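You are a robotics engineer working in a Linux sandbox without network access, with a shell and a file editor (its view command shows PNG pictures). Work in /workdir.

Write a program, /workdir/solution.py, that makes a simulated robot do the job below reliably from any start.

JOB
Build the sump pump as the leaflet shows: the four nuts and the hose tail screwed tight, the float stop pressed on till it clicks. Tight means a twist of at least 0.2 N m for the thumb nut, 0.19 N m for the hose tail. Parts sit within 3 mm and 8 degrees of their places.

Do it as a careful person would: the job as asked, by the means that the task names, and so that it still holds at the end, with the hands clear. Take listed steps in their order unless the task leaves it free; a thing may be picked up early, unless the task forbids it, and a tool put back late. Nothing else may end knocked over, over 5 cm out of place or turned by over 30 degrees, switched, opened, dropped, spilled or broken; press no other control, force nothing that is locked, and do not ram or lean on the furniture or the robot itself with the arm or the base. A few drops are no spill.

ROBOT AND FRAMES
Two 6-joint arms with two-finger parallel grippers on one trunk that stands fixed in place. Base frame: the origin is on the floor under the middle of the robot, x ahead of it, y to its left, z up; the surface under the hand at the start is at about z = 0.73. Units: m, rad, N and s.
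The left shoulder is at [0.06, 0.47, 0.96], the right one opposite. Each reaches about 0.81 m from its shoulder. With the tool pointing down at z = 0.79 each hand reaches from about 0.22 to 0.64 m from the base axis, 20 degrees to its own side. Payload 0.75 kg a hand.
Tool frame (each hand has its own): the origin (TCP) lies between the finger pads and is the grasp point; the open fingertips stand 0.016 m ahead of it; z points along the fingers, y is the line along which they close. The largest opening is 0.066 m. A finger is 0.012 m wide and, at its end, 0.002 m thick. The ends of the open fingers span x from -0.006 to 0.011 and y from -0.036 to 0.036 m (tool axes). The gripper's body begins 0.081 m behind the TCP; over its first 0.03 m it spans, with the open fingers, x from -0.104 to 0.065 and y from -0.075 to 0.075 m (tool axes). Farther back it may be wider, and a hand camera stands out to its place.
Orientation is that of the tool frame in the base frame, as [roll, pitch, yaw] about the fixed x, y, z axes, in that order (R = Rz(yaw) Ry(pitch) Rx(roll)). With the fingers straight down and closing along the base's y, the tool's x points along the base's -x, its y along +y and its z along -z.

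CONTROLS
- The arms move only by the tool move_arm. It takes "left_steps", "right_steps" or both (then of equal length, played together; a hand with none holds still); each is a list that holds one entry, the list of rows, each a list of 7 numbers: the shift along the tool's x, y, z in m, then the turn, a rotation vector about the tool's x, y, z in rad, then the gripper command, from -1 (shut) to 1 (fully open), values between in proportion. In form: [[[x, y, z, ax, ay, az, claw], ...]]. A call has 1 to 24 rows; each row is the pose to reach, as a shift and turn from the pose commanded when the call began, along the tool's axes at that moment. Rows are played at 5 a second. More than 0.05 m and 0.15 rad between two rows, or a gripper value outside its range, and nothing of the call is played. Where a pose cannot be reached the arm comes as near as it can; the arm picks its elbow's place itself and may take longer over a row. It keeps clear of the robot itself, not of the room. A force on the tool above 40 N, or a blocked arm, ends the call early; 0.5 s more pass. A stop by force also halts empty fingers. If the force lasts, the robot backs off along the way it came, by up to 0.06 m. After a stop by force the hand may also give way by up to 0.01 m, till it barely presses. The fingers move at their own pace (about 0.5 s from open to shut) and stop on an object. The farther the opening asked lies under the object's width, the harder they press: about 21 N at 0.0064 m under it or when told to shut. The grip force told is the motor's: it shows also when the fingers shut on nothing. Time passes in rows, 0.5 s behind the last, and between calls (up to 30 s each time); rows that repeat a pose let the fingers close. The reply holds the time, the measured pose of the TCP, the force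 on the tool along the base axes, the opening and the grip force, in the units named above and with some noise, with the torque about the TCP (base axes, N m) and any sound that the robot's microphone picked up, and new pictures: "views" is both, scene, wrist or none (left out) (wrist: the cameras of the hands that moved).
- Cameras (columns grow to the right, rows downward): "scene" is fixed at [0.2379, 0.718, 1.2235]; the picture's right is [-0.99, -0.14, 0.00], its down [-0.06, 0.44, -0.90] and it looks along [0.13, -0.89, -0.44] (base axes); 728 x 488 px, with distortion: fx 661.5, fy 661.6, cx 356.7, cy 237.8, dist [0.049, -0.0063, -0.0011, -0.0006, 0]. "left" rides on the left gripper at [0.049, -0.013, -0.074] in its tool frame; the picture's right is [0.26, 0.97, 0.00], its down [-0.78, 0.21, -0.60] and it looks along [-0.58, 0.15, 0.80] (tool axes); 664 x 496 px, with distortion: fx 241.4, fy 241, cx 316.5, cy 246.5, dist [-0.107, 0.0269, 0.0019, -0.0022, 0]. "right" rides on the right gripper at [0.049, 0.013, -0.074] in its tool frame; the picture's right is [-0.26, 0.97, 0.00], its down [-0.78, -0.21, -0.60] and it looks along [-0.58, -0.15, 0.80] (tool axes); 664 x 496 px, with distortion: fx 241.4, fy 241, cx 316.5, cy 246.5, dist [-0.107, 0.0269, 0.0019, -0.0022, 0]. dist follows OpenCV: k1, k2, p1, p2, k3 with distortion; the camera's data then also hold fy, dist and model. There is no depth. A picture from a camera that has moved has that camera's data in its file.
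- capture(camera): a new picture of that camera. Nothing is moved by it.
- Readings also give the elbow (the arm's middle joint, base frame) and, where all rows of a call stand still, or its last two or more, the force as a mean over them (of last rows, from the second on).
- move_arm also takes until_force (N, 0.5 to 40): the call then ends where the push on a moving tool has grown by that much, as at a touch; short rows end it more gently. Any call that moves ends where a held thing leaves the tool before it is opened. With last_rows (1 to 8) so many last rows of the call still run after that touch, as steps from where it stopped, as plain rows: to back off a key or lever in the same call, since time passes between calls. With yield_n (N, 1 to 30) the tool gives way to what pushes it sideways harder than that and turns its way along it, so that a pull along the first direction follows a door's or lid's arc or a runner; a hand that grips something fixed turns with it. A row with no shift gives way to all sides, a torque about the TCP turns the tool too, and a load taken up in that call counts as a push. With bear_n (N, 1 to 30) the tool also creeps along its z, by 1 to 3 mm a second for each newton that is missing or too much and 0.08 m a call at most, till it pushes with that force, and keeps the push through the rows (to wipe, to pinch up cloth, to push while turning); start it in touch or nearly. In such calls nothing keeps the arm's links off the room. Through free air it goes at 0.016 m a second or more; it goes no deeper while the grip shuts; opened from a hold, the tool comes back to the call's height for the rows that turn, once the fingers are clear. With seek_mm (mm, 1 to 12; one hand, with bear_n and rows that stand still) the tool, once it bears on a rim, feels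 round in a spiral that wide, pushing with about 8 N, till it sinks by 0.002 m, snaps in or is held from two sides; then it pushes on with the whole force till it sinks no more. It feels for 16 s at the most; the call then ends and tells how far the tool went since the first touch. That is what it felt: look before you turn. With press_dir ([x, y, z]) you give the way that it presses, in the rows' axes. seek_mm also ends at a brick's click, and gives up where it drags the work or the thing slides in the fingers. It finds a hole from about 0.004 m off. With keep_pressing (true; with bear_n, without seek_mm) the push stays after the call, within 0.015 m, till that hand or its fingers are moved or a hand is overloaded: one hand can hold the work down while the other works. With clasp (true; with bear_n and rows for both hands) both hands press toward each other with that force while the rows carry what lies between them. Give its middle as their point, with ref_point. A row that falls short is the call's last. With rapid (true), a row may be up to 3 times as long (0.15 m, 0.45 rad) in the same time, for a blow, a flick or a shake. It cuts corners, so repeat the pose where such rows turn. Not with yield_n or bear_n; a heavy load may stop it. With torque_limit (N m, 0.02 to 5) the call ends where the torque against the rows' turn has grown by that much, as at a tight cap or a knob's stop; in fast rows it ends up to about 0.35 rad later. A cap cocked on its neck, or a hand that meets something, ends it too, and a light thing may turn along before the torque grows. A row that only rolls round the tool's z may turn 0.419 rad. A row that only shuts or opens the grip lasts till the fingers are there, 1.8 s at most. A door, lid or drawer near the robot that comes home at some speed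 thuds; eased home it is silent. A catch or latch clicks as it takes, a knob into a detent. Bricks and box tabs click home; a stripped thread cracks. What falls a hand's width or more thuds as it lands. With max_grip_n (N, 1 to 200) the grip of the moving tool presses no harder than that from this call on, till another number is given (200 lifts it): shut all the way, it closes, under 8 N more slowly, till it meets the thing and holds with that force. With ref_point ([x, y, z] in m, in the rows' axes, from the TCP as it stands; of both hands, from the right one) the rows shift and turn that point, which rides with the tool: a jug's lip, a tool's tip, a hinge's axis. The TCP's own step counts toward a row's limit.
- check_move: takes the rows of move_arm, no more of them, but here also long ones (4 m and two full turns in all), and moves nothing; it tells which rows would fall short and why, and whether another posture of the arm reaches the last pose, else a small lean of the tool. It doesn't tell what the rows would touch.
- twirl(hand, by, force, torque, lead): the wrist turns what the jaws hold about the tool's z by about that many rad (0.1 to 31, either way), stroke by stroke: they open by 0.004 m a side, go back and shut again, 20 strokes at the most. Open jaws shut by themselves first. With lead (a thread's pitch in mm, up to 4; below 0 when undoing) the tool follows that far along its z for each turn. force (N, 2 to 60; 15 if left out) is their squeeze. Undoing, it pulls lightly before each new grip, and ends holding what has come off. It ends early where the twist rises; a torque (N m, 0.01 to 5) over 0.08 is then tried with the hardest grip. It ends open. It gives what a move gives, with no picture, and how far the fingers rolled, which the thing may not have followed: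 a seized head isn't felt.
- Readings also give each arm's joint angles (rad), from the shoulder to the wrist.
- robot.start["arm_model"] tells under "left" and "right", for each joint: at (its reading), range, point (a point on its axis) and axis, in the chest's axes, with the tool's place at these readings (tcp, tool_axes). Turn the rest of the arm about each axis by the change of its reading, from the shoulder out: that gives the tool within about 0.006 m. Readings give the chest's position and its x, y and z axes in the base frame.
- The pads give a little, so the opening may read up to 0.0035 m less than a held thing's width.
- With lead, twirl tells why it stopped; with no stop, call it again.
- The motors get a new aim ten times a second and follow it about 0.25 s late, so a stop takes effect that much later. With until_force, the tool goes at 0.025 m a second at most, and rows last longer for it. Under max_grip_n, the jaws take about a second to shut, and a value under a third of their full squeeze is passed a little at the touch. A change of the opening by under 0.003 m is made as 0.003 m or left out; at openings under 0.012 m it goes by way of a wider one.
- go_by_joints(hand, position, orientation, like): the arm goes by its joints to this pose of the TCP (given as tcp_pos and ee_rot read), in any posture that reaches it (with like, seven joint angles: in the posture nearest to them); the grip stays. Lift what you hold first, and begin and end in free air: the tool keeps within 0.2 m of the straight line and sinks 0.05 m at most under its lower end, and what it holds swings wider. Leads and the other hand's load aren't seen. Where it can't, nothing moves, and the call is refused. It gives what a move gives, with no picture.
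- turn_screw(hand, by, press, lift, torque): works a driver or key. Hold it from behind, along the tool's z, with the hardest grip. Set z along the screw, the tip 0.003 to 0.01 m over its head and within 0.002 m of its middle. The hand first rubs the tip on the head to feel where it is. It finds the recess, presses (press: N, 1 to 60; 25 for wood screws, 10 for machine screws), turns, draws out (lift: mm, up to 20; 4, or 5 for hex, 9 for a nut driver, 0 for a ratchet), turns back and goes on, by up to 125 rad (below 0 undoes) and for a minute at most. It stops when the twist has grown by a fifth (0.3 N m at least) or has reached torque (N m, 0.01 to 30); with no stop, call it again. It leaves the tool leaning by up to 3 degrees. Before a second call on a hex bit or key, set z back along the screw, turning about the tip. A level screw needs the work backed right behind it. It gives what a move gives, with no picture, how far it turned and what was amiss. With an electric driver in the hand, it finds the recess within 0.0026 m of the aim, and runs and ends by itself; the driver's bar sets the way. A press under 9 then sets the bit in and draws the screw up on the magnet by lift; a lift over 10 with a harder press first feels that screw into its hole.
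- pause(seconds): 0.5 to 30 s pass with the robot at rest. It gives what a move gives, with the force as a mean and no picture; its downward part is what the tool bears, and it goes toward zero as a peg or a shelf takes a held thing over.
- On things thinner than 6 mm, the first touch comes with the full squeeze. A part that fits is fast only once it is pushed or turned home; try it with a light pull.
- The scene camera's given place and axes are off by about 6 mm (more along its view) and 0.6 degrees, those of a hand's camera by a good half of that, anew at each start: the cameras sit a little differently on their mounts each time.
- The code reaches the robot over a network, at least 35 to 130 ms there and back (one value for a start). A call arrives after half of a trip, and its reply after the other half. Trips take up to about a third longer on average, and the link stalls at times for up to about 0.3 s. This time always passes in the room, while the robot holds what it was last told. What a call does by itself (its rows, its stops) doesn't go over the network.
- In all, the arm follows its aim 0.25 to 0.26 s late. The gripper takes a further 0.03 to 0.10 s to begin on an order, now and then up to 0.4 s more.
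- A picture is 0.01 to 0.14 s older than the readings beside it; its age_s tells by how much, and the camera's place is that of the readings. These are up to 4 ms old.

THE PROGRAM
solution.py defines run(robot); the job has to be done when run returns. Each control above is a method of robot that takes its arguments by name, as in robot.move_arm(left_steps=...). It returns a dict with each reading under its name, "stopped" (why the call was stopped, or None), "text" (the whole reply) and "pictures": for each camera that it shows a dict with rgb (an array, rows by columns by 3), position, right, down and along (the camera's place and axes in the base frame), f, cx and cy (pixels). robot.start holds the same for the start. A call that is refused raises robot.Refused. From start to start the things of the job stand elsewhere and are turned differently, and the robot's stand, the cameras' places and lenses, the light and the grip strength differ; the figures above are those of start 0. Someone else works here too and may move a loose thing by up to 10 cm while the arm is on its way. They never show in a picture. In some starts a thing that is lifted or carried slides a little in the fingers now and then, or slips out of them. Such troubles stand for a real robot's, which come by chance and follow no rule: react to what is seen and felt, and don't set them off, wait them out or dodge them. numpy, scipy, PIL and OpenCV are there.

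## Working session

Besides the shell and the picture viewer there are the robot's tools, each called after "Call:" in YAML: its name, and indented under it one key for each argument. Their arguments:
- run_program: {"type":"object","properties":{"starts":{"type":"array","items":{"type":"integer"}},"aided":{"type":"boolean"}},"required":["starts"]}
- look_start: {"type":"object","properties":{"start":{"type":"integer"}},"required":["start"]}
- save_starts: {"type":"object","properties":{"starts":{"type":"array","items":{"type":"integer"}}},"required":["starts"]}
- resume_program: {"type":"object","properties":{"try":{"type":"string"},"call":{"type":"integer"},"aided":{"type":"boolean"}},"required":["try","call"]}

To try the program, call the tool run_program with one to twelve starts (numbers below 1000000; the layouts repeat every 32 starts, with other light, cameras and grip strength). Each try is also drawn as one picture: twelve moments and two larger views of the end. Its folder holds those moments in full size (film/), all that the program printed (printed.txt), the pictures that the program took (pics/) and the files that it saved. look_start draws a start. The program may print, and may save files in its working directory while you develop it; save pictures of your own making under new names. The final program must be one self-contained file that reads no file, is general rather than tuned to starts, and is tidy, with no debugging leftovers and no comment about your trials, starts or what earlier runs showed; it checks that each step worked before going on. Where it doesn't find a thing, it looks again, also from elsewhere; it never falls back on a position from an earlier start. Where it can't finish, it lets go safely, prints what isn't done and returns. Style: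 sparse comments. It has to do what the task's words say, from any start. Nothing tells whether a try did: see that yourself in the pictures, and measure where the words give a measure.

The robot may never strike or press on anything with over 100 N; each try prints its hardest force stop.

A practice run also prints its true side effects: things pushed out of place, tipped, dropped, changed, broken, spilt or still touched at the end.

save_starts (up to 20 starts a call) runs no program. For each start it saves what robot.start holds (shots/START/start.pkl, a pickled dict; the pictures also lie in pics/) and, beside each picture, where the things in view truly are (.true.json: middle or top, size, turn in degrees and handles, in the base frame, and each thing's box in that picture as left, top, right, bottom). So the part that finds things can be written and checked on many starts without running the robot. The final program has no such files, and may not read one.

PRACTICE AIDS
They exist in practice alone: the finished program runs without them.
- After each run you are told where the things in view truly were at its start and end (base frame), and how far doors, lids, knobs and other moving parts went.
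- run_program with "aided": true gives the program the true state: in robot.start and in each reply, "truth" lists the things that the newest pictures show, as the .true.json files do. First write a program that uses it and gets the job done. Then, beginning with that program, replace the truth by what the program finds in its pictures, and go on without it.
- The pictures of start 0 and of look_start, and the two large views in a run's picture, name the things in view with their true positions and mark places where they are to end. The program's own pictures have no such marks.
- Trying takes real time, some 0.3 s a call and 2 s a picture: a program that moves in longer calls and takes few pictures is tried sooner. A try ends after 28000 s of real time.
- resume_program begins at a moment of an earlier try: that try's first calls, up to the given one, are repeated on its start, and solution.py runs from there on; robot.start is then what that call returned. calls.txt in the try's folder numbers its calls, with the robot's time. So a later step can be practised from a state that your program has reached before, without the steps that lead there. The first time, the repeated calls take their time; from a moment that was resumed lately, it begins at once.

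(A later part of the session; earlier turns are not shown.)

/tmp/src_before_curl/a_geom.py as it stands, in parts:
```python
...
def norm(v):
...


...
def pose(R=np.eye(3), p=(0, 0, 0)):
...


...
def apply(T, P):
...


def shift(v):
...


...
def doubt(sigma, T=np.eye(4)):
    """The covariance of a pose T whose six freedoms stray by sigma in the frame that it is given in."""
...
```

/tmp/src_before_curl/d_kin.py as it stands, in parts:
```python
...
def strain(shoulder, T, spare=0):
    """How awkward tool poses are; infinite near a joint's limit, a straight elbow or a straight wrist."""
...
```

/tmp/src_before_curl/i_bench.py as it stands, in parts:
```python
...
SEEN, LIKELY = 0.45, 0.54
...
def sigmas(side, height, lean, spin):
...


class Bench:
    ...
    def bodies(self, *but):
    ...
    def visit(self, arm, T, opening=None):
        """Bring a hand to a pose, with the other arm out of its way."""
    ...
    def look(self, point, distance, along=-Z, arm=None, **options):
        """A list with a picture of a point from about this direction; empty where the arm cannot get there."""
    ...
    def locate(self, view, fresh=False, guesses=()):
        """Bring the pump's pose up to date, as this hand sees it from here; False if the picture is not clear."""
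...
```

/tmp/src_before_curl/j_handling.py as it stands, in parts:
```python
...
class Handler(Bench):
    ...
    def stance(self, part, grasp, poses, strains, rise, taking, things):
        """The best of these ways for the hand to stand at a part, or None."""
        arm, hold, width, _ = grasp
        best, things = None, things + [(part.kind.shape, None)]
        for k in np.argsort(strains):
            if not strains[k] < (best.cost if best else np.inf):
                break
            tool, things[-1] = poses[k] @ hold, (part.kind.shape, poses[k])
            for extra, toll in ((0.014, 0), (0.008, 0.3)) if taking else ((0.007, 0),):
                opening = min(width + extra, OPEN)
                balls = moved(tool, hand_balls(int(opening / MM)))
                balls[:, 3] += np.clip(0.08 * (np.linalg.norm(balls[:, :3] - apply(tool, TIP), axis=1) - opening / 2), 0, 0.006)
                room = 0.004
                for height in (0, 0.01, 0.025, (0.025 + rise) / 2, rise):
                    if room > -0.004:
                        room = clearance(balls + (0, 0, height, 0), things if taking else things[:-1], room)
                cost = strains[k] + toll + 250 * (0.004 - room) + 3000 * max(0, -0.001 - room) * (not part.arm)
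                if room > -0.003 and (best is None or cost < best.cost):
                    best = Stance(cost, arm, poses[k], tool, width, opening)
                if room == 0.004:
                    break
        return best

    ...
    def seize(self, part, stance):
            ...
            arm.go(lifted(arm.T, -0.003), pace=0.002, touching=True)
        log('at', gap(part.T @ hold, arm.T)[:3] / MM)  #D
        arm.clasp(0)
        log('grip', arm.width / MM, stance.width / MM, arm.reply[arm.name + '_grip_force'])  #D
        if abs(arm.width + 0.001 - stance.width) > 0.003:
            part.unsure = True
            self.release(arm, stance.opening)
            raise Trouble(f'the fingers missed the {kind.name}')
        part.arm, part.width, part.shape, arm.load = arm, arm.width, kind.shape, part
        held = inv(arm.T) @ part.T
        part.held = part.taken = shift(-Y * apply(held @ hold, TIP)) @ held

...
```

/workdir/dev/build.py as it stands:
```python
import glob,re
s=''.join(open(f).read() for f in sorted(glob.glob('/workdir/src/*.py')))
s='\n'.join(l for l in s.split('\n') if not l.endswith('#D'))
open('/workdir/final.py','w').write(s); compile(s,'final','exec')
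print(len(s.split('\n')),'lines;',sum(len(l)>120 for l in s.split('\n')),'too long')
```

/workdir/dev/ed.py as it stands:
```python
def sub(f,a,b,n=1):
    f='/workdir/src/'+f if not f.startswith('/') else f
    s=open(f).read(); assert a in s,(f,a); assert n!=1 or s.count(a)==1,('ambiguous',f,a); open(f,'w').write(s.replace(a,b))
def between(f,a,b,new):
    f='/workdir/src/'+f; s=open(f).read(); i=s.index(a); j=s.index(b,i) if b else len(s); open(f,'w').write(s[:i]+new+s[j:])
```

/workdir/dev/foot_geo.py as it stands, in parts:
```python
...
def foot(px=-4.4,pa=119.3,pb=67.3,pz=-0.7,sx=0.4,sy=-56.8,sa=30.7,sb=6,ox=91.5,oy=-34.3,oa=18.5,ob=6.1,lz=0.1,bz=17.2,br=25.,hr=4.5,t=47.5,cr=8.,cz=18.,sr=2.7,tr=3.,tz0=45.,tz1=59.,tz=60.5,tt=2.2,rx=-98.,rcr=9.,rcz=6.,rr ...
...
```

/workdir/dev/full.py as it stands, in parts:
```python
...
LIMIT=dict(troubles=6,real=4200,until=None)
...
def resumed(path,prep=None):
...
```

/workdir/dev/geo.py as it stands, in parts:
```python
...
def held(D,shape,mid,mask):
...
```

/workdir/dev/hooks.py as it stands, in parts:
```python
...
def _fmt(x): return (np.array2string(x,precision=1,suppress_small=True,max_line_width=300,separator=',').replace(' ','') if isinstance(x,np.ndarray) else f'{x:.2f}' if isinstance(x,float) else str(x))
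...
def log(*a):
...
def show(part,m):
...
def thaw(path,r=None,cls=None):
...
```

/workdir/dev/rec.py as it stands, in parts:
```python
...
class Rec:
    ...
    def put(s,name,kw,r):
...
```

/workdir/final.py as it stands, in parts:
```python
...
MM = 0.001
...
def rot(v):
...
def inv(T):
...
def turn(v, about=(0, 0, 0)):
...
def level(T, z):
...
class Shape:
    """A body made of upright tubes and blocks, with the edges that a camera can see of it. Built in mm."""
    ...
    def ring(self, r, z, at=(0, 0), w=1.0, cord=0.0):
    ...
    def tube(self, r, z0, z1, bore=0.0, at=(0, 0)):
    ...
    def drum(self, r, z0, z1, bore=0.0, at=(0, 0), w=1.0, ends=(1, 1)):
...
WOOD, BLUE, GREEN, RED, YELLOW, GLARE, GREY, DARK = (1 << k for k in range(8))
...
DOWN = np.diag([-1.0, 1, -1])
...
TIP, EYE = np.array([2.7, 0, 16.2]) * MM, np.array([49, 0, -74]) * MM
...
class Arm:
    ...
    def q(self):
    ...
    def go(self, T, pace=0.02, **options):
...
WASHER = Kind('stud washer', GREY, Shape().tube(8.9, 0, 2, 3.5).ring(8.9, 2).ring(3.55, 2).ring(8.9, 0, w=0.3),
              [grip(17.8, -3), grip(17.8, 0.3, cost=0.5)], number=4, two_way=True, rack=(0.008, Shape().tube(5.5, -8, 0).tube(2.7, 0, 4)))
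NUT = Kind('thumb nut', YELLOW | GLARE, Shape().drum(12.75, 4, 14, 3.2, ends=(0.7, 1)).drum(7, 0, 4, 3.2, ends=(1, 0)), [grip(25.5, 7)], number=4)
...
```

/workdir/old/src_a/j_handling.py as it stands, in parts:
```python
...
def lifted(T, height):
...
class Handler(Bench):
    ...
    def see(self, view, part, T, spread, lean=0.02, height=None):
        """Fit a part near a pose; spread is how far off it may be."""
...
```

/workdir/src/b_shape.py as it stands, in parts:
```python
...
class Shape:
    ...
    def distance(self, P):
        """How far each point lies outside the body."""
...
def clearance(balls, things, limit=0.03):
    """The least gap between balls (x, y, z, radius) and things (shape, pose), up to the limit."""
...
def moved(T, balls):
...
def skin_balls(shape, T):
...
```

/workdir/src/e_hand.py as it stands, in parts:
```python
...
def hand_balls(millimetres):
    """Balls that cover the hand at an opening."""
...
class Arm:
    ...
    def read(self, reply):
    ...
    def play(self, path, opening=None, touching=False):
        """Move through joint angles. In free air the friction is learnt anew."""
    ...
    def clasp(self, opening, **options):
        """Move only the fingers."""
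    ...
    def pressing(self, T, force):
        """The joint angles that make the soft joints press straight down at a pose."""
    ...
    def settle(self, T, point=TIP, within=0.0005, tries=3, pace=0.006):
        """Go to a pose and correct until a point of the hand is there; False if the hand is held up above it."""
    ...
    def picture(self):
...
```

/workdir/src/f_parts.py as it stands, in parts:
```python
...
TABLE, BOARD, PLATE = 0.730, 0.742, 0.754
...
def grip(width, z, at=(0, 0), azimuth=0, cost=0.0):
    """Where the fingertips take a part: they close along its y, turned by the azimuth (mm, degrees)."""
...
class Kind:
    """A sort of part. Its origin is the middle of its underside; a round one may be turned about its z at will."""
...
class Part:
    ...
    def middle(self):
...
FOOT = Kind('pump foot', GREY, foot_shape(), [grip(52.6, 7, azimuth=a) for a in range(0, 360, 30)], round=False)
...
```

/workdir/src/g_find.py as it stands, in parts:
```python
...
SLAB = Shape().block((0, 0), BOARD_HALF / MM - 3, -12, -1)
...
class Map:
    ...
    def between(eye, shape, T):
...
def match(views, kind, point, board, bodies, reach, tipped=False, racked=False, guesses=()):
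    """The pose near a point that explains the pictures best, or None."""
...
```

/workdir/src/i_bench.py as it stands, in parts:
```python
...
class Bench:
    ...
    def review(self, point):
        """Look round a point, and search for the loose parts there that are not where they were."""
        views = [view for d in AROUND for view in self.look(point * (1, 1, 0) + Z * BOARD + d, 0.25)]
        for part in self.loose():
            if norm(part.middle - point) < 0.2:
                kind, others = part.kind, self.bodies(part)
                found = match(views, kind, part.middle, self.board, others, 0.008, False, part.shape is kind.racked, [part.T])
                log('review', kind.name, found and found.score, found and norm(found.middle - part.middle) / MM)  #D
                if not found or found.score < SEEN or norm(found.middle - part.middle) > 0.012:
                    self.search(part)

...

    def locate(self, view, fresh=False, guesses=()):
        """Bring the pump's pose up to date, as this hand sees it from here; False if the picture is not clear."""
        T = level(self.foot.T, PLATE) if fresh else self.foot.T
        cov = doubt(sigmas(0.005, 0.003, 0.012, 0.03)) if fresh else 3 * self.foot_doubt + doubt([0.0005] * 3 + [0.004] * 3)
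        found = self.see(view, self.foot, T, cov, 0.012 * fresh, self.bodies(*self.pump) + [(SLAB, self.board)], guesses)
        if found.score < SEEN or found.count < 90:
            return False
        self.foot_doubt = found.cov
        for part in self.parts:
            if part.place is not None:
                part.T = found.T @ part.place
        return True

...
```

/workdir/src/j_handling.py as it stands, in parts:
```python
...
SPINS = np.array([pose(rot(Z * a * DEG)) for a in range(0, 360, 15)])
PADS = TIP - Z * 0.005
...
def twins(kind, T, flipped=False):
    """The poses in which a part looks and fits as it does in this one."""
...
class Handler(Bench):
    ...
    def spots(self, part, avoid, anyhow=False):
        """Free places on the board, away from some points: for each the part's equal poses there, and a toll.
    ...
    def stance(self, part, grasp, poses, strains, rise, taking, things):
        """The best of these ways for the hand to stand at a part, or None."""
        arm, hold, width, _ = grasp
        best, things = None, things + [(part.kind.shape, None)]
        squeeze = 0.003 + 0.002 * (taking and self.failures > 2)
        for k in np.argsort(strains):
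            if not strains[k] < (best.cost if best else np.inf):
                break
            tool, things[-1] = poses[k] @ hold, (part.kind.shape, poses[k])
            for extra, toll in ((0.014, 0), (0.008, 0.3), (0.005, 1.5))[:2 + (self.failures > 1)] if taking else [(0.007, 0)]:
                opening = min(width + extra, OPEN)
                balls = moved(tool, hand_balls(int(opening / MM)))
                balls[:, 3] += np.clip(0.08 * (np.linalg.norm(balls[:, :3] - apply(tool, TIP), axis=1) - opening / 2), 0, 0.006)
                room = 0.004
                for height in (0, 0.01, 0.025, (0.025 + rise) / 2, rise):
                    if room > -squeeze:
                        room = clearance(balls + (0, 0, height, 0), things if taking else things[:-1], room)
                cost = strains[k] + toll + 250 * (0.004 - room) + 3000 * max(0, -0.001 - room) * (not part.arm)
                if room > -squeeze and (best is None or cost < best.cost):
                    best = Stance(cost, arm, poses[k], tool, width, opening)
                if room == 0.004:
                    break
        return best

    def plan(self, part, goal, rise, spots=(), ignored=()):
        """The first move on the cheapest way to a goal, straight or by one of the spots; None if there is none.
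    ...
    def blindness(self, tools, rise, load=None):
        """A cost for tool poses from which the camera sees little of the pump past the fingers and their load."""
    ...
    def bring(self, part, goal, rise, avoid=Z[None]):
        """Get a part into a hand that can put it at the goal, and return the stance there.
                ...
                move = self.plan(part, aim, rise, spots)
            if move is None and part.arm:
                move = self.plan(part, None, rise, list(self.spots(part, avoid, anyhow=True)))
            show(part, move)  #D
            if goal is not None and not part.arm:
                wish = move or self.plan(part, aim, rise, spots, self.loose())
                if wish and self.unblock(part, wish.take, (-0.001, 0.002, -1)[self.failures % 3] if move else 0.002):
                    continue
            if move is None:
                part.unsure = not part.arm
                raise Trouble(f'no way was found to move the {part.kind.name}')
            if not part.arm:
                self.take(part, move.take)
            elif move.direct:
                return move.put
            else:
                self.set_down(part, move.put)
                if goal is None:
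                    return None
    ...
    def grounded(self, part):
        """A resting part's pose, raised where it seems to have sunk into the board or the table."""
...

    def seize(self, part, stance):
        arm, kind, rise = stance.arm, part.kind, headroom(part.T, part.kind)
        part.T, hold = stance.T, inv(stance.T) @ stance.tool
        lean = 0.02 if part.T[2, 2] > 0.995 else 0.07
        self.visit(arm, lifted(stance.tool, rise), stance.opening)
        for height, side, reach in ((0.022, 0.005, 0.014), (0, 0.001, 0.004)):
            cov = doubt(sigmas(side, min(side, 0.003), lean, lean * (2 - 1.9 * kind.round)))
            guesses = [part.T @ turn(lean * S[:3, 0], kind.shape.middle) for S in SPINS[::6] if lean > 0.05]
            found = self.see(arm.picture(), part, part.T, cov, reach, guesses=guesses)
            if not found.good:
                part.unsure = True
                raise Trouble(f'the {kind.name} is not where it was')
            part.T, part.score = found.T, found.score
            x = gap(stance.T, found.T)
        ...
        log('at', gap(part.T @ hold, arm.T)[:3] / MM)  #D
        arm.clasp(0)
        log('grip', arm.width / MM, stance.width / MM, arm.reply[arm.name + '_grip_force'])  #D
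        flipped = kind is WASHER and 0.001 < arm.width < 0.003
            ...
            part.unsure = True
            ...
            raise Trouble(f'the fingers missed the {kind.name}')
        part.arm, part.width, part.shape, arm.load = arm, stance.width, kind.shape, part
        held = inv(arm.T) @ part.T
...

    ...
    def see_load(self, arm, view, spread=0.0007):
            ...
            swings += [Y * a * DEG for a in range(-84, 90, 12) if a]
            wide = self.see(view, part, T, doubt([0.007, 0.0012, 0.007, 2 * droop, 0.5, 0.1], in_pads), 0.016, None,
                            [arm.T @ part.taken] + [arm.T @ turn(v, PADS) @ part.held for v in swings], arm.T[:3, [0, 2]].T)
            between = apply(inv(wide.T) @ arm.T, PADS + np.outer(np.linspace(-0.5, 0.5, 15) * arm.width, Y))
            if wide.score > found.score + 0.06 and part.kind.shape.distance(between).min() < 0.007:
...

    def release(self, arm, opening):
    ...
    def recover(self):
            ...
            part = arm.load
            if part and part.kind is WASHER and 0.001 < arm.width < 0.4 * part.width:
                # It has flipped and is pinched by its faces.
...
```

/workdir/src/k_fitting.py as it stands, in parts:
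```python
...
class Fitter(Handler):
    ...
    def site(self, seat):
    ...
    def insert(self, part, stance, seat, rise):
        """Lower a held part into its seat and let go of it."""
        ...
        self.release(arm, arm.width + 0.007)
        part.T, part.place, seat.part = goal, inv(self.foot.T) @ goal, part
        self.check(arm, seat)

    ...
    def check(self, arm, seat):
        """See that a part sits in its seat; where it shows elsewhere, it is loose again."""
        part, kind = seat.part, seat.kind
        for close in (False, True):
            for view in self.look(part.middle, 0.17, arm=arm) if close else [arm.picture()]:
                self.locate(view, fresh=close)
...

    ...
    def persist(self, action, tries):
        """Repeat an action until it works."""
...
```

```bash
cd /workdir; export OMP_NUM_THREADS=1 OPENBLAS_NUM_THREADS=1; python3 - <<'E'
import sys; sys.path.insert(0,'dev')
from ed import *
sub('j_handling.py',"part.arm, part.width, part.shape, arm.load = arm, stance.width, kind.shape, part","part.arm, part.width, part.shape, arm.load = arm, arm.width, kind.shape, part")
sub('j_handling.py',"if part and part.kind is WASHER and 0.001 < arm.width < 0.4 * part.width:","if part and part.kind is WASHER and 0.001 < arm.width < 0.007:")
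sub('k_fitting.py',"""        part.T, part.place, seat.part = goal, inv(self.foot.T) @ goal, part
""","""        part.T, part.place, seat.part, seat.turned = goal, inv(self.foot.T) @ goal, part, 0
""")
E
cat > /tmp/t.py <<'E'
exec(open('/workdir/dev/xarm.py').read())
b=thaw('/workdir/runs/046_start152/ck_trouble921.pkl')
p=[p for p in b.parts if p.kind is NUT and p.place is None]
part=min(p,key=lambda q:norm(q.middle-b.foot.middle)); part.T=b.grounded(part)
seat=next(s for s in b.seats if not s.done)
for b.failures in range(5):
    t=_time.time(); show(part,b.plan(part,b.site(seat),0.023)); show(part,b.plan(part,b.site(seat),0.023,list(b.spots(part,Z[None])))); print(_time.time()-t)
b=thaw('/workdir/runs/046_start151/ck_trouble459.pkl'); b.failures=1
part=[a.load for a in b.arms if a.load][0]; part.held,part.unsure=pose(rot(X*np.pi/2),part.held[:3,3]),True; part.arm.width=.002
m=b.plan(part,None,.02,list(b.spots(part,Z[None])));show(part,m)
m=b.plan(part,None,.02,list(b.spots(part,Z[None],True)));show(part,m); print(m.put.T.round(3))
E
python3 /tmp/t.py; cat dev/dry.py
```

```text
PLAN thumb nut None
PLAN thumb nut None
1.1142184734344482
PLAN thumb nut None
PLAN thumb nut None
1.20522141456604
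PLAN thumb nut None
PLAN thumb nut None
1.6029422283172607
PLAN thumb nut None
PLAN thumb nut None
1.7550036907196045
PLAN thumb nut None
PLAN thumb nut None
1.7829203605651855
PLAN stud washer None
PLAN stud washer 19.3 relay take - put right 0.9 at [394.2,-29.1,757.7] grasp 90 lean 23 w 2
[[-0.5  -0.34  0.8   0.39]
 [-0.87  0.2  -0.46 -0.03]
 [ 0.   -0.92 -0.39  0.76]
 [ 0.    0.    0.    1.  ]]
exec(open('/workdir/dev/xarm.py').read())
VERBOSE[0]=False
class Dry(Fitter):
    def take(s,part,st):
        s.ev.append(f"{part.kind.name.split()[-1]}{angle(st.tool[:3,2],-Z)/DEG:.0f}" if angle(st.tool[:3,2],-Z)>50*DEG or st.cost>2.5 else '')
        part.T=st.T; part.arm=st.arm; st.arm.load=part; st.arm.width=st.width-.001; part.held=inv(st.tool)@st.T; part.shape=part.kind.shape
    def drop(s,part,T): part.arm.load=None; part.arm=part.held=None; part.T=T
    def set_down(s,part,st): s.ev.append('R'+part.kind.name.split()[-1]); s.drop(part,st.T); part.relays+=1
    def insert(s,part,st,seat,rise):
        T=s.site(seat)@pose((inv(s.site(seat))@st.T)[:3,:3]); s.drop(part,T); part.place=inv(s.foot.T)@T; seat.part=part
    def search(s,part): part.unsure=False; return not part.lost
    def tighten(s,seat): WR and s.wrench(seat)
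    def press(s,seat): pass
    def join(s,part): pass
    def check(s,*a): pass
    def recover(s): s.ev.append('T')
WR=False
def layouts():
    out={}
    for f in sorted(glob.glob('/workdir/runs/04[1-9]*/ck_near.pkl')+glob.glob('/workdir/runs/05*/ck_near.pkl')): out[int(f.split('start')[1].split('/')[0])%32]=f
    return out
def disturb(b,rng):
    for _ in range(200):
        p=rng.choice([p for p in b.loose() if p.T[2,2]>.99]); d=rot(Z*rng.uniform(0,6.3))@X*rng.uniform(.03,.1)
        T=shift(d)@p.T@pose(rot(Z*rng.uniform(-.5,.5))); T[2,3]=BOARD
        if beyond(b.board,T[:3,3])<-.01 and clearance(skin_balls(p.kind.shape,T),b.bodies(p)+b.racks)>.003 and min(norm((T[:3,3]-a.shoulder)[:2]) for a in b.arms)<.74:
            p.T=T; p.shape=p.kind.shape; return p.kind.name
def dry(f,seed=None):
    b=thaw(f,cls=Dry); b.ev=[]; b.doubted=None; b.seats=leaflet(); t=time.time(); mv=''
    if seed is not None: mv=disturb(b,np.random.default_rng(seed))
    try:
        for seat in b.seats: b.persist(lambda:b.mount(seat),4)
        res='ok'
    except Trouble as e: res=f'FAIL {e}'
    print(f.split('/')[-2],seed,mv,res,' '.join(filter(None,b.ev)),f'{time.time()-t:.0f}s',flush=True); return b
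if __name__=='__main__':
    L=layouts(); 
    for k in (map(int,sys.argv[2:]) if sys.argv[2:] else sorted(L)):
        for seed in eval(sys.argv[1]):
            if k in L: dry(L[k],None if seed is None else seed*32+k)
```

```bash
cd /workdir; export OMP_NUM_THREADS=1 OPENBLAS_NUM_THREADS=1; grep -n "def clearance" -A22 src/b_shape.py; cat > /tmp/t.py <<'E'
exec(open('/workdir/dev/xarm.py').read())
b=thaw('/workdir/runs/046_start152/ck_trouble921.pkl')
p=[p for p in b.parts if p.kind is NUT and p.place is None]
part=min(p,key=lambda q:norm(q.middle-b.foot.middle)); part.T=b.grounded(part)
things=b.things(part); R=[]; F=inv(b.foot.T)
for z in (7,11,13):
  R=[]
  for arm in b.arms:
   for tilt in TILTS:
    hold=grip(25.5,z)[0]@pose(rot(Y*tilt*DEG)@DOWN)@shift(-TIP)
    for T in twins(NUT,part.T):
        tool=T@hold
        s=strain(arm.shoulder,tool)
        if s==np.inf or tool[2,2]>-.1: continue
        balls=moved(tool,hand_balls(30))
        r=clearance(balls,things,.02)
        k=min(range(len(things)),key=lambda k:clearance(balls,[things[k]],.02)); sh,B=things[k]
        j=(sh.distance(apply(inv(B),balls[:,:3]))-balls[:,3]).argmin()
        R.append((r*1e3,z,arm.name,tilt,F[:3,:3]@tool[:3,2],F[:3,:3]@tool[:3,1],apply(F,balls[j,:3])*1e3))
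  for r in sorted(R,key=lambda r:-r[0])[:4]: print(*map(_fmt,r))
E
python3 /tmp/t.py
```

```text
175:def clearance(balls, things, limit=0.03):
176-    """The least gap between balls (x, y, z, radius) and things (shape, pose), up to the limit."""
177-    for shape, T in things:
178-        P = apply(inv(T), balls[:, :3])
179-        lo, hi = shape.bounds()
180-        near = np.maximum(lo - P, P - hi).max(1) < balls[:, 3] + limit
181-        if near.any():
182-            limit = min(limit, (shape.distance(P[near]) - balls[near, 3]).min())
183-    return limit
184-
185-
186-def moved(T, balls):
187-    return np.c_[apply(T, balls[:, :3]), balls[:, 3]]
188-
189-
190-def skin_balls(shape, T):
191-    return np.c_[apply(T, shape.skin()), np.zeros(len(shape.skin()))]
-3.36 7 right -48 [-0.7,-0.2,-0.7] [0.3,-1.,-0.] [84.8,14.2,34.1]
-3.47 7 right 24 [-0.4,-0.2,-0.9] [-0.5,0.9,0.] [79.4,10.7,23.6]
-3.49 7 right -36 [-0.5,-0.3,-0.8] [0.5,-0.9,-0.] [96.,12.,28.7]
-3.59 7 right -5 [-0.1,-0.,-1.] [0.5,-0.9,-0.] [90.1,13.6,20.8]
-3.46 11 right 24 [-0.4,-0.2,-0.9] [-0.5,0.9,0.] [79.4,10.7,27.6]
-3.48 11 right -36 [-0.5,-0.3,-0.8] [0.5,-0.9,-0.] [96.,12.,32.7]
-3.48 11 right -48 [-0.7,-0.2,-0.7] [0.3,-1.,-0.] [77.5,8.9,23.6]
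-3.51 11 right 12 [-0.2,-0.1,-1.] [-0.5,0.9,0.] [76.7,9.1,27.]
-3.45 13 right 24 [-0.4,-0.2,-0.9] [-0.5,0.9,0.] [79.4,10.7,29.6]
-3.48 13 right -36 [-0.5,-0.3,-0.8] [0.5,-0.9,-0.] [96.,12.,34.7]
-3.48 13 right -48 [-0.7,-0.2,-0.7] [0.3,-1.,-0.] [77.5,8.9,25.6]
-3.59 13 right 36 [-0.5,-0.3,-0.8] [-0.5,0.9,0.] [93.4,13.3,28.5]
```

```bash
cd /workdir; export OMP_NUM_THREADS=1 OPENBLAS_NUM_THREADS=1; python3 - <<'E'
import sys; sys.path.insert(0,'dev')
from ed import *
sub('j_handling.py',"for extra, toll in ((0.014, 0), (0.008, 0.3), (0.005, 1.5))[:2 + (self.failures > 1)] if taking else [(0.007, 0)]:","for extra, toll in ((0.014, 0), (0.008, 0.3)) if taking else [(0.007, 0)]:")
sub('j_handling.py',"""                    if room > -squeeze:
""","""                    if room > -0.003:
""")
sub('j_handling.py',"if room > -squeeze and (best is None","if room > -0.003 and (best is None")
sub('j_handling.py',"""        squeeze = 0.003 + 0.002 * (taking and self.failures > 2)
""","")
sub('j_handling.py',"""            if move is None:
                part.unsure = not part.arm
""","""            if move is None and not part.arm and self.failures and self.rake(part):
                continue
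            if move is None:
                part.unsure = not part.arm
""")
sub('j_handling.py',"""    def seize(self""",'''    def rakes(self, part):
        """Ways to draw a part out of a corner by its top: the cost, the arm, its pose and the stroke."""
        things, skin = self.things(part), skin_balls(part.kind.shape, lifted(part.T, 0.004))
        top, least = np.r_[part.middle[:2], skin[:, 2].max() - 0.004], min(clearance(skin, things), 0) - 0.001
        for way in SPINS[:, :3, 0]:
            if min(clearance(skin + (*way * d, 0), things) for d in (0.004, 0.01, 0.018, 0.026)) < least:
                continue
            space = clearance(np.array([[*top + way * 0.03 + Z * 0.04, 0]]), things, 0.04)
            for arm, lean, S in itertools.product(self.arms, (0, 0.25, 0.5, 0.8), SPINS[::3]):
                R = rot(np.cross(Z, way) * lean) @ S[:3, :3] @ DOWN
                tool = pose(R, top + way * 0.4 * part.kind.radius - R @ TIP)
                poses = [shift(way * d + Z * h) @ tool for d, h in ((0, 0.007), (0, 0.03), (0, 0.06), (0.026, 0.007))]
                cost = max(strain(arm.shoulder, T) for T in poses) + lean - 100 * space
                if cost < np.inf and (room := min(clearance(moved(T, hand_balls(4)), things, 0.004) for T in poses)) > 0:
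                    yield cost - 500 * room + 0.3 * self.failures * self.dice.random(), arm, tool, way * 0.026

    def rake(self, part):
        """Draw a small part into the open with the shut fingertips; False if there is no way."""
        best = part.kind.radius < 0.015 and min(self.rakes(part), key=lambda r: r[0], default=None)
        if not best:
            return False
        _, arm, tool, stroke = best
        log('RAKE', best[0], arm.name, tool[:3, 2], stroke / MM)  #D
        part.unsure = True
        self.visit(arm, lifted(tool, 0.06), 0.03)
        found = self.see(arm.picture(), part, part.T, doubt(sigmas(0.004, 0.003, 0.02, 0.002)), 0.008)
        tool = shift((found.T - part.T)[:3, 3] * found.good) @ tool
        arm.clasp(0)
        if arm.settle(lifted(tool, 0.007), within=0.001):
            arm.go(lifted(tool, -0.003), pace=0.002, touching=True)
            start = arm.T
            arm.play([arm.pressing(shift(stroke * max(u, 0)) @ start, 4) for u in np.arange(-0.2, 1.1, 0.07)], touching=True)
            log('raked', (arm.T - start)[:3, 3] / MM, arm.reply[arm.name + '_wrist_force'])  #D
            part.T = shift((arm.T - start)[:3, 3] * (1, 1, 0)) @ part.T
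        self.release(arm, 0)
        return True

    def seize(self''')
E
cat > /tmp/t.py <<'E'
exec(open('/workdir/dev/xarm.py').read())
b=thaw('/workdir/runs/046_start152/ck_trouble635.pkl'); b.failures=1
p=[p for p in b.parts if p.kind is NUT and p.place is None]
part=min(p,key=lambda q:norm(q.middle-b.foot.middle)); part.T=b.grounded(part); F=inv(b.foot.T)
t=_time.time(); R=sorted(b.rakes(part),key=lambda r:r[0]); print(len(R),_time.time()-t)
for r in R[:4]: print(_fmt(r[0]),r[1].name,_fmt(F[:3,:3]@r[2][:3,2]),_fmt(F[:3,:3]@r[3]*1e3))
part.T=shift(R[0][3])@part.T; seat=next(s for s in b.seats if not s.done); show(part,b.plan(part,b.site(seat),0.023))
# coverage on the plate
for kind in (NUT,WASHER):
    part.kind=kind; rows=[]
    for y in range(0,61,10):
        s=''
        for x in range(-110,111,10):
            part.T=b.foot.T@shift((x*MM,y*MM,0.0002))
            if clearance(skin_balls(kind.shape,lifted(part.T,.001)),b.things(part))<0 or np.hypot(x,y)<29: s+='#'; continue
            if b.plan(part,b.site(seat),0.023): s+='.'; continue
            r=min(b.rakes(part),key=lambda r:r[0],default=None)
            if r is None: s+='X'; continue
            part.T=shift(r[3])@part.T; s+='r' if b.plan(part,b.site(seat),0.023) else 'q'
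        print(s,flush=True)
E
time python3 /tmp/t.py; cat dev/full.py; cat dev/build.py
```

```text
27 0.6720705032348633
-3.58 right [-0.4,-0.2,-0.9] [22.6,12.9,-0.1]
-3.52 right [-0.2,-0.1,-1.] [22.6,12.9,-0.1]
-3.50 right [-0.4,-0.2,-0.9] [22.6,12.9,-0.1]
-3.46 right [-0.4,-0.2,-0.9] [22.6,12.9,-0.1]
PLAN thumb nut 1.3 direct take right 0.4 at [510.6,-76.3,754.9] grasp 24 lean 24 w 26 put right 0.2 at [516.4,-30.2,809.2] grasp 24 lean 24 w 26
####qqq#########.......
####qqq#########XXXXX..
q#qqqqqX#######Xqqrrr..
qqqqqq##X#####X##rrrr..
qqqqq####X###X####r....
qqqqq####XXXXX####.....
qqqqq###XXXXXXX###.....
###qqqqq#######........
###qqqqq#######XXXXXX..
qqqqqqqq#######XqXXXr..
qqqqqqqXX#####XXXrrr...
qqqqq###XXXXXXX###r....
Still running in the background as job /tmp/bash_jobs.1000/5aae308f702f (pid 12644).
```

```bash
cd /workdir; kill -- -$(cat /tmp/bash_jobs.1000/5aae308f702f/pid); cat dev/full.py; cat dev/build.py
```

```text
exec(open('/workdir/dev/xarm.py').read())
import traceback
class Abort(BaseException): pass
LIMIT=dict(troubles=6,real=4200,until=None)
_ck=checkpoint; _N=[0]
def checkpoint(b,tag):
    _ck(b,tag)
    _N[0]+=tag.startswith('trouble')
    if _N[0]>=LIMIT['troubles'] or _time.time()-_T0>LIMIT['real'] or (LIMIT['until'] and tag.startswith(LIMIT['until'])): raise Abort(tag)
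_run=run
def guarded(f):
    try: f()
    except Abort as e: log('ABORT',e); print('abort',e)
    except Exception: log(traceback.format_exc()); print(traceback.format_exc()[-300:])
def run(robot): guarded(lambda:_run(devrobot(robot)))
def resumed(path,prep=None):
    def run(robot):
        def f():
            b=restore(robot,glob.glob('/workdir/runs/'+path)[0])
            if prep: prep(b)
            global Fitter; F=Fitter; Fitter=lambda r:b
            try: _run(_ROBOT[0])
            finally: Fitter=F
        guarded(f)
    return run
START=int(os.getcwd().split('start')[-1]) if 'start' in os.getcwd() else -1
def only(pred):
    m=Fitter.mount
    Fitter.mount=lambda s,seat: m(s,seat) if pred(s,seat) else None
def farnut(b,seat):
    d=lambda s:min(norm((b.site(s)[:3,3]-a.shoulder)[:2]) for a in b.arms)
    return seat.kind is NUT and d(seat)==max(d(s) for s in b.seats if s.kind is NUT)
import glob,re
s=''.join(open(f).read() for f in sorted(glob.glob('/workdir/src/*.py')))
s='\n'.join(l for l in s.split('\n') if not l.endswith('#D'))
open('/workdir/final.py','w').write(s); compile(s,'final','exec')
print(len(s.split('\n')),'lines;',sum(len(l)>120 for l in s.split('\n')),'too long')
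```

```bash
cd /workdir; python3 dev/build.py; awk 'length>120 {print FILENAME": "FNR": "$0}' src/*.py | grep -v '#D$' | cut -c5-; cat src/a_geom.py | head -40
```

```text
2295 lines; 26 too long
e_hand.py: 157:         """Roll the wrist briskly about joint angles q; the other joints are led back to q while the fingers are open."""
f_parts.py: 113: BUSH = Kind('thrust bush', YELLOW | GLARE, Shape().drum(8.22, 0, 9, 5.3, ends=(0.5, 1)), [grip(16.8, 3.5)], two_way=True)
f_parts.py: 124:             .ring(26.9, 2.5, cord=2.65).ring(26.9, 2.5, cord=-2.65), [grip(5, 1, (0, 27)), grip(5, 1, (0, -27))], two_way=True,
f_parts.py: 128:               [grip(17.8, -4.6), grip(17.8, 0.3, cost=1.5)], number=4, two_way=True, rack=(0.008, Shape().tube(5.5, -8, 0).tube(2.7, 0, 4)))
f_parts.py: 129: NUT = Kind('thumb nut', YELLOW | GLARE, Shape().drum(12.65, 4, 14, 3.2, ends=(0.7, 1)).drum(7, 0, 4, 3.2, ends=(1, 0)), [grip(25.5, 7)], number=4)
f_parts.py: 138: STOP = Kind('float stop', GREEN, Shape().drum(8.9, 0, 13.6, ends=(0.7, 0.5)).tube(7, 0, 15.8).ring(7, 15.8, w=0.7).ring(3.3, 0),
g_find.py: 179:     alike = [apply(T, shape.middle) for shape, T in others if shape is kind.shape or shape.paint & kind.paint & (RED | YELLOW)]
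g_find.py: 202:         if score > 0.3 and (best is None or gain > best.gain) and all(norm((new.middle - p)[:2]) > 0.012 for p in alike):
i_bench.py: 101:                     for view in self.look(self.foot.T[:3, 3], distance, lean - Z, arm, spins=spin + np.array([0, -30, 30])):
i_bench.py: 175:                 if found.score > (0.35 if stage is None else SEEN) and all(norm(found.middle - p) > 0.01 for p in tried):
i_bench.py: 199:                 found = match(views, kind, part.middle, self.board, others, 0.008, False, part.shape is kind.racked, [part.T])
i_bench.py: 232:         cov = doubt(sigmas(0.005, 0.003, 0.012, 0.03)) if fresh else 3 * self.foot_doubt + doubt([0.0005] * 3 + [0.004] * 3)
i_bench.py: 233:         found = self.see(view, self.foot, T, cov, 0.012 * fresh, self.bodies(*self.pump) + [(SLAB, self.board)], guesses)
j_handling.py: 72:                 balls[:, 3] += np.clip(0.08 * (np.linalg.norm(balls[:, :3] - apply(tool, TIP), axis=1) - opening / 2), 0, 0.006)
j_handling.py: 102:             row[ends[1]:ends[2]] += np.inf if goal is None else self.blindness(tools[ends[1]:ends[2]], rise, (kind.shape, grasp[1]))
j_handling.py: 119:             needed = [(first, 0), (first, stop)] + [(second, 1), (second, stop)] * bool(stop > 1 and rest[stop] < hope[stop])
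j_handling.py: 179:         balls = np.vstack([moved(lifted(stance.tool, h), hand_balls(int(stance.opening / MM))) for h in (0, 0.015, 0.04)])
j_handling.py: 199:                 if cost < np.inf and (room := min(clearance(moved(T, hand_balls(4)), things, 0.004) for T in poses)) > 0:
j_handling.py: 217:             arm.play([arm.pressing(shift(stroke * max(u, 0)) @ start, 4) for u in np.arange(-0.2, 1.1, 0.07)], touching=True)
j_handling.py: 239:             if not arm.settle(lifted(part.T @ hold, height), TIP, *((0.001, 2) if height else (0.0006, 3))) and not height:
j_handling.py: 286:                             [arm.T @ part.taken] + [arm.T @ turn(v, PADS) @ part.held for v in swings], arm.T[:3, [0, 2]].T)
j_handling.py: 324:         found = self.see(arm.picture(), part, stance.T, doubt(sigmas(0.003, 0.002, 0.03, 0.05 - 0.048 * part.kind.round)), 0.008)
k_fitting.py: 32: # How the fingers take a threaded part: its width there, their height over its final place, the turn that is surely free.
k_fitting.py: 56:         fixed, outline = self.bodies(self.foot, *small) + self.racks, FOOT.shape.skin()[FOOT.shape.skin()[:, 2] < 0][::3]
k_fitting.py: 155:         heights = [seat.clear + 0.007] + [seat.entry + 0.008] * bool(seat.clear > seat.entry + 0.015) + [seat.entry + 0.004]
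k_fitting.py: 203:                 found = self.see(view, part, part.T, doubt(sigmas(0.0012, 0.002, 0.04, 0.02 - 0.018 * kind.round)), 0.004)
import collections
import contextlib
import copy
import functools
import itertools

import cv2
import numpy as np
from scipy import ndimage
from scipy.optimize import least_squares
from scipy.spatial.transform import Rotation

MM = 0.001
DEG = np.pi / 180
X, Y, Z = np.eye(3)


class Trouble(Exception):
    """A step did not work as planned."""


# ---------------------------------------------------------------- geometry

def unit(v):
    v = np.asarray(v, float)
    return v / np.maximum(np.linalg.norm(v, axis=-1, keepdims=True), 1e-12)


def norm(v):
    return float(np.linalg.norm(v))


def rot(v):
    return cv2.Rodrigues(np.asarray(v, float).reshape(3))[0]


def rotvec(R):
    return Rotation.from_matrix(R).as_rotvec()
```

```bash
cd /workdir; export OMP_NUM_THREADS=1 OPENBLAS_NUM_THREADS=1; python3 - <<'E'
import sys; sys.path.insert(0,'dev')
from ed import *
sub('e_hand.py','"""Roll the wrist briskly about joint angles q; the other joints are led back to q while the fingers are open."""','"""Roll the wrist briskly about joint angles q; while the fingers are open the other joints return to q."""')
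sub('f_parts.py',"ends=(0.5, 1)), [grip(16.8, 3.5)], two_way=True)","ends=(0.5, 1)), [grip(16.8, 3.5)],\n            two_way=True)")
sub('f_parts.py',"""[grip(5, 1, (0, 27)), grip(5, 1, (0, -27))], two_way=True,
            rack=(0.010, Shape()""","""[grip(5, 1, (0, 27)), grip(5, 1, (0, -27))],
            two_way=True, rack=(0.010, Shape()""")
sub('f_parts.py',"number=4, two_way=True, rack=(0.008","number=4, two_way=True,\n              rack=(0.008")
sub('f_parts.py',"NUT = Kind('thumb nut', YELLOW | GLARE, Shape().drum(12.65, 4, 14, 3.2, ends=(0.7, 1)).drum(7, 0, 4, 3.2, ends=(1, 0)), [grip(25.5, 7)], number=4)","NUT = Kind('thumb nut', YELLOW | GLARE, Shape().drum(12.65, 4, 14, 3.2, ends=(0.7, 1)).drum(7, 0, 4, 3.2, ends=(1, 0)),\n           [grip(25.5, 7)], number=4)")
sub('f_parts.py',""".tube(7, 0, 15.8).ring(7, 15.8, w=0.7).ring(3.3, 0),
            [grip(17.8, 6)])""",""".tube(7, 0, 15.8)
            .ring(7, 15.8, w=0.7).ring(3.3, 0), [grip(17.8, 6)])""")
sub('g_find.py',"for shape, T in others if shape is kind.shape or","for shape, T in others\n             if shape is kind.shape or")
sub('g_find.py',"""        if score > 0.3 and (best is None or gain > best.gain) and all(norm((new.middle - p)[:2]) > 0.012 for p in alike):
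""","""        taken = any(norm((new.middle - p)[:2]) <= 0.012 for p in alike)
        if score > 0.3 and (best is None or gain > best.gain) and not taken:
""")
sub('i_bench.py',"""                    for view in self.look(self.foot.T[:3, 3], distance, lean - Z, arm, spins=spin + np.array([0, -30, 30])):
""","""                    spins = spin, spin - 30, spin + 30
                    for view in self.look(self.foot.T[:3, 3], distance, lean - Z, arm, spins=spins):
""")
sub('i_bench.py',"""                if found.score > (0.35 if stage is None else SEEN) and all(norm(found.middle - p) > 0.01 for p in tried):
""","""                new = all(norm(found.middle - p) > 0.01 for p in tried)
                if new and found.score > (0.35 if stage is None else SEEN):
""")
sub('i_bench.py',"""                kind, others = part.kind, self.bodies(part)
                found = match(views, kind, part.middle, self.board, others, 0.008, False, part.shape is kind.racked, [part.T])
""","""                kind, others, racked = part.kind, self.bodies(part), part.shape is part.kind.racked
                found = match(views, kind, part.middle, self.board, others, 0.008, False, racked, [part.T])
""")
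between('i_bench.py',"    def locate(self","        if found.score < SEEN or found.count < 90",'''    def locate(self, view, fresh=False):
        """Bring the pump's pose up to date, as this hand sees it from here; False if the picture is not clear."""
        if fresh:
            T, cov = level(self.foot.T, PLATE), doubt(sigmas(0.005, 0.003, 0.012, 0.03))
        else:
            T, cov = self.foot.T, 3 * self.foot_doubt + doubt([0.0005] * 3 + [0.004] * 3)
        found = self.see(view, self.foot, T, cov, 0.012 * fresh, self.bodies(*self.pump) + [(SLAB, self.board)])
''')
sub('j_handling.py',"""                balls[:, 3] += np.clip(0.08 * (np.linalg.norm(balls[:, :3] - apply(tool, TIP), axis=1) - opening / 2), 0, 0.006)
""","""                lever = np.linalg.norm(balls[:, :3] - apply(tool, TIP), axis=1) - opening / 2
                balls[:, 3] += np.clip(0.08 * lever, 0, 0.006)
""")
sub('j_handling.py',"""            row[ends[1]:ends[2]] += np.inf if goal is None else self.blindness(tools[ends[1]:ends[2]], rise, (kind.shape, grasp[1]))
""","""            final = slice(ends[1], ends[2])
            row[final] += np.inf if goal is None else self.blindness(tools[final], rise, (kind.shape, grasp[1]))
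""")
sub('j_handling.py',"""            needed = [(first, 0), (first, stop)] + [(second, 1), (second, stop)] * bool(stop > 1 and rest[stop] < hope[stop])
""","""            onward = bool(stop > 1 and rest[stop] < hope[stop])
            needed = [(first, 0), (first, stop)] + [(second, 1), (second, stop)] * onward
""")
sub('j_handling.py',"""        balls = np.vstack([moved(lifted(stance.tool, h), hand_balls(int(stance.opening / MM))) for h in (0, 0.015, 0.04)])
""","""        hand = hand_balls(int(stance.opening / MM))
        balls = np.vstack([moved(lifted(stance.tool, h), hand) for h in (0, 0.015, 0.04)])
""")
sub('j_handling.py',"""                if cost < np.inf and (room := min(clearance(moved(T, hand_balls(4)), things, 0.004) for T in poses)) > 0:
""","""                room = cost < np.inf and min(clearance(moved(T, hand_balls(4)), things, 0.004) for T in poses)
                if room > 0:
""")
sub('j_handling.py',"""            start = arm.T
            arm.play([arm.pressing(shift(stroke * max(u, 0)) @ start, 4) for u in np.arange(-0.2, 1.1, 0.07)], touching=True)
""","""            start, shares = arm.T, np.arange(-0.2, 1.1, 0.07).clip(0)
            arm.play([arm.pressing(shift(stroke * u) @ start, 4) for u in shares], touching=True)
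""")
sub('j_handling.py',"""            if not arm.settle(lifted(part.T @ hold, height), TIP, *((0.001, 2) if height else (0.0006, 3))) and not height:
""","""            if not arm.settle(lifted(part.T @ hold, height), TIP, within, tries) and not height:
""")
sub('j_handling.py',"for height, side, reach in ((0.022, 0.005, 0.014), (0, 0.001, 0.004)):","for height, side, reach, within, tries in ((0.022, 0.005, 0.014, 0.001, 2), (0, 0.001, 0.004, 0.0006, 3)):")
sub('j_handling.py',"""            wide = self.see(view, part, T, doubt([0.007, 0.0012, 0.007, 2 * droop, 0.5, 0.1], in_pads), 0.016, None,
                            [arm.T @ part.taken] + [arm.T @ turn(v, PADS) @ part.held for v in swings], arm.T[:3, [0, 2]].T)
""","""            guesses = [arm.T @ part.taken] + [arm.T @ turn(v, PADS) @ part.held for v in swings]
            wide = self.see(view, part, T, doubt([0.007, 0.0012, 0.007, 2 * droop, 0.5, 0.1], in_pads), 0.016,
                            guesses=guesses, plane=arm.T[:3, [0, 2]].T)
""")
sub('j_handling.py',"""        found = self.see(arm.picture(), part, stance.T, doubt(sigmas(0.003, 0.002, 0.03, 0.05 - 0.048 * part.kind.round)), 0.008)
""","""        cov = doubt(sigmas(0.003, 0.002, 0.03, 0.002 if part.kind.round else 0.05))
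        found = self.see(arm.picture(), part, stance.T, cov, 0.008)
""")
sub('k_fitting.py',"# How the fingers take a threaded part: its width there, their height over its final place, the turn that is surely free.","# The fingers on a threaded part: its width there, their height over its final place, the turn that is surely free.")
sub('k_fitting.py',"""        fixed, outline = self.bodies(self.foot, *small) + self.racks, FOOT.shape.skin()[FOOT.shape.skin()[:, 2] < 0][::3]
""","""        fixed, skin = self.bodies(self.foot, *small) + self.racks, FOOT.shape.skin()
        outline = skin[skin[:, 2] < 0][::3]
""")
sub('k_fitting.py',"""        heights = [seat.clear + 0.007] + [seat.entry + 0.008] * bool(seat.clear > seat.entry + 0.015) + [seat.entry + 0.004]
""","""        between = [seat.entry + 0.008] if seat.clear > seat.entry + 0.015 else []
        heights = [seat.clear + 0.007, *between, seat.entry + 0.004]
""")
sub('k_fitting.py',"""                found = self.see(view, part, part.T, doubt(sigmas(0.0012, 0.002, 0.04, 0.02 - 0.018 * kind.round)), 0.004)
""","""                found = self.see(view, part, part.T, cov, 0.004)
""")
sub('k_fitting.py',"""        part, kind = seat.part, seat.kind
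        for close""","""        part, kind = seat.part, seat.kind
        cov = doubt(sigmas(0.0012, 0.002, 0.04, 0.002 if kind.round else 0.02))
        for close""")
E
python3 dev/build.py; grep -n "locate(" src/*.py | cut -c1-120; python3 -m pyflakes final.py 2>&1 | head; (timeout 500 python3 dev/dry.py '[None]' 0 1 2 3 4 5 6 7 8 9 10 11 12 13 14 15 > /tmp/d1.txt 2>&1 &  timeout 500 python3 dev/dry.py '[None]' 16 17 18 19 20 21 22 23 24 25 26 27 28 29 30 31 > /tmp/d2.txt 2>&1; wait); cat /tmp/d1.txt /tmp/d2.txt | cut -c1-150
```

```text
2314 lines; 0 too long
src/i_bench.py:231:    def locate(self, view, fresh=False):
src/i_bench.py:253:                    if self.locate(view, fresh=True):
src/k_fitting.py:119:        if not self.locate(view, fresh) and fresh:
src/k_fitting.py:205:                self.locate(view, fresh=close)
python3.13: No module named pyflakes
044_start96 None  ok Rcasing 25s
046_start129 None  ok Rnut nut54 Rfloat 43s
Traceback (most recent call last):
  File "/workdir/src/k_fitting.py", line 374, in persist
    return action()
  File "/workdir/dev/dry.py", line 32, in <lambda>
    for seat in b.seats: b.persist(lambda:b.mount(seat),4)
                                          ~~~~~~~^^^^^^
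  File "/workdir/src/k_fitting.py", line 360, in mount
    self.fill(seat)
    ~~~~~~~~~^^^^^^
  File "/workdir/src/k_fitting.py", line 353, in fill
    self.insert(part, self.bring(part, goal, rise - seat.lift), seat, rise)
                      ~~~~~~~~~~^^^^^^^^^^^^^^^^^^^^^^^^^^^^^^
  File "/workdir/src/j_handling.py", line 163, in bring
    raise Trouble(f'no way was found to move the {part.kind.name}')
Trouble: no way was found to move the check valve

During handling of the above exception, another exception occurred:

Traceback (most recent call last):
  File "/workdir/dev/dry.py", line 40, in <module>
    if k in L: dry(L[k],None if seed is None else seed*32+k)
               ~~~^^^^^^^^^^^^^^^^^^^^^^^^^^^^^^^^^^^^^^^^^^
  File "/workdir/dev/dry.py", line 32, in dry
    for seat in b.seats: b.persist(lambda:b.mount(seat),4)
                         ~~~~~~~~~^^^^^^^^^^^^^^^^^^^^^^^^
  File "/workdir/src/k_fitting.py", line 377, in persist
    checkpoint(self, f'trouble{_ROBOT[0].calls}')  #D
                               ^^^^^^^^^^^^^^^
AttributeError: 'NoneType' object has no attribute 'calls'
044_start112 None  ok Rwasher 46s
046_start177 None  ok Rcasing Rcasing 24s
043_start82 None  ok  36s
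044_start115 None  ok Rnut 38s
043_start84 None  ok Rmotor washer60 Rnut 46s
044_start117 None  ok  30s
044_start118 None  ok Rvalve 33s
046_start151 None  ok Rcasing Rwasher nut54 Rvalve Rtail 30s
046_start152 None  ok Rbush Rmotor Rwasher Rnut Rfloat 54s
044_start121 None  ok Rvalve 25s
044_start122 None  ok Rwasher Rfloat 44s
046_start155 None  ok Rnut nut54 Rfloat 41s
045_start124 None  ok  24s
```

```bash
cd /workdir; export OMP_NUM_THREADS=1 OPENBLAS_NUM_THREADS=1; python3 dev/lg.py 046_start130 0 2000 'valve' | grep -E "PLAN|found|TROUBLE" | head; sed -i "s/^WR=False/WR=False\n_ROBOT0=type('R',(),dict(calls=0))\nFitter.persist0=Fitter.persist\ndef persist(s,a,n):\n    for s.failures in range(n):\n        try: return a()\n        except Trouble as e:\n            s.ev.append('T('+str(e)[-25:]+')')\n            if s.failures==n-1: raise\nDry.persist=persist\nDry.rake=lambda s,p:False/" dev/dry.py;  (timeout 500 python3 dev/dry.py '[None]' 2 3 4 5 6 7 8 9  > /tmp/d1.txt 2>&1 &  timeout 500 python3 dev/dry.py '[None]' 10 11 12 13 14 15 29 30 31 > /tmp/d2.txt 2>&1; wait); cat /tmp/d1.txt /tmp/d2.txt | cut -c1-190
```

```text
57 found valve .59 [673.1,209.9,748.7] 40.99 True e -4.9,8.9,11.7 tilt 41.0/99
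1048 found valve .75 [675.5,212.5,736.3] 105.59 True e -2.5,11.5,-.7 tilt 105.6/99
1048 PLAN valve 9.6 relay take left 1.3 at [659.2,213.8,743.8] grasp 135 lean 29 w 10 put left .8 at [357.4,205.1,751.7] grasp 135 lean 45 w 10
1059 TROUBLE something is in way of fingers at valve
1067 PLAN valve 10.3 relay take left 2.0 at [658.8,213.5,747.4] grasp 135 lean 26 w 10 put left .5 at [346.6,150.1,751.7] grasp 135 lean 45 w 10
1074 TROUBLE valve has been moved
1084 PLAN valve 9.9 relay take left 1.2 at [659.3,213.6,743.4] grasp 135 lean 34 w 10 put left .4 at [358.6,145.1,751.7] grasp 135 lean 45 w 10
1095 PLAN valve 5.4 relay take - put left .4 at [347.3,120.1,751.7] grasp 132 lean 42 w 9
1113 found valve .71 [354.7,93.9,751.9] 86.73 True e -1.3,6.9,2.9 tilt 86.7/99
1113 PLAN valve 2.6 direct take right .4 at [354.5,110.8,751.7] grasp 60 lean 27 w 10 put right .8 at [399.6,-180.7,796.4] grasp 60 lean 60 w 10
046_start130 None  FAIL no way was found to move the check valve T(d to move the check valve) T(d to move the check valve) T(d to move the check valve) T(d to move the check valve) 46s
044_start99 None  ok  24s
046_start132 None  ok Rwasher Rnut Rvalve valve59 Rfloat 51s
046_start133 None  ok Rtail float54 23s
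044_start102 None  ok Rnut Rtail Rfloat 42s
044_start103 None  ok  35s
041_start40 None  ok Rvalve 47s
044_start105 None  ok Rcasing 28s
043_start74 None  ok Rtail 34s
041_start43 None  ok nut53 Rnut nut58 58s
046_start140 None  ok Rcasing Rwasher Rnut Rfloat 37s
041_start45 None  ok  18s
046_start142 None  ok Rvalve Rtail 26s
046_start143 None  ok Rcasing Rwasher 27s
041_start61 None  ok Rtail Rvalve 42s
043_start94 None  ok Rcasing 37s
046_start159 None  ok Rbush Rcasing Rnut Rvalve Rtail 33s
```

```bash
cd /workdir; cat > solution.py <<'E'
exec(open('/workdir/dev/full.py').read())
LIMIT.update(troubles=10,real=6200)
_full=run
def prep(b):
    LIMIT.update(until='11nut',troubles=5)
    part=min((p for p in b.parts if p.kind is NUT and p.place is None),key=lambda q:norm(q.middle-b.foot.middle))
    seat=next(s for s in b.seats if not s.done)
    b.persist(lambda:b.bring(part,b.site(seat),0.023),5)
def run(robot):
    if robot.start['t']>100: resumed('046_start152/ck_trouble635.pkl',prep)(robot)
    else: _full(robot)
E
```

```text
(no output)
```

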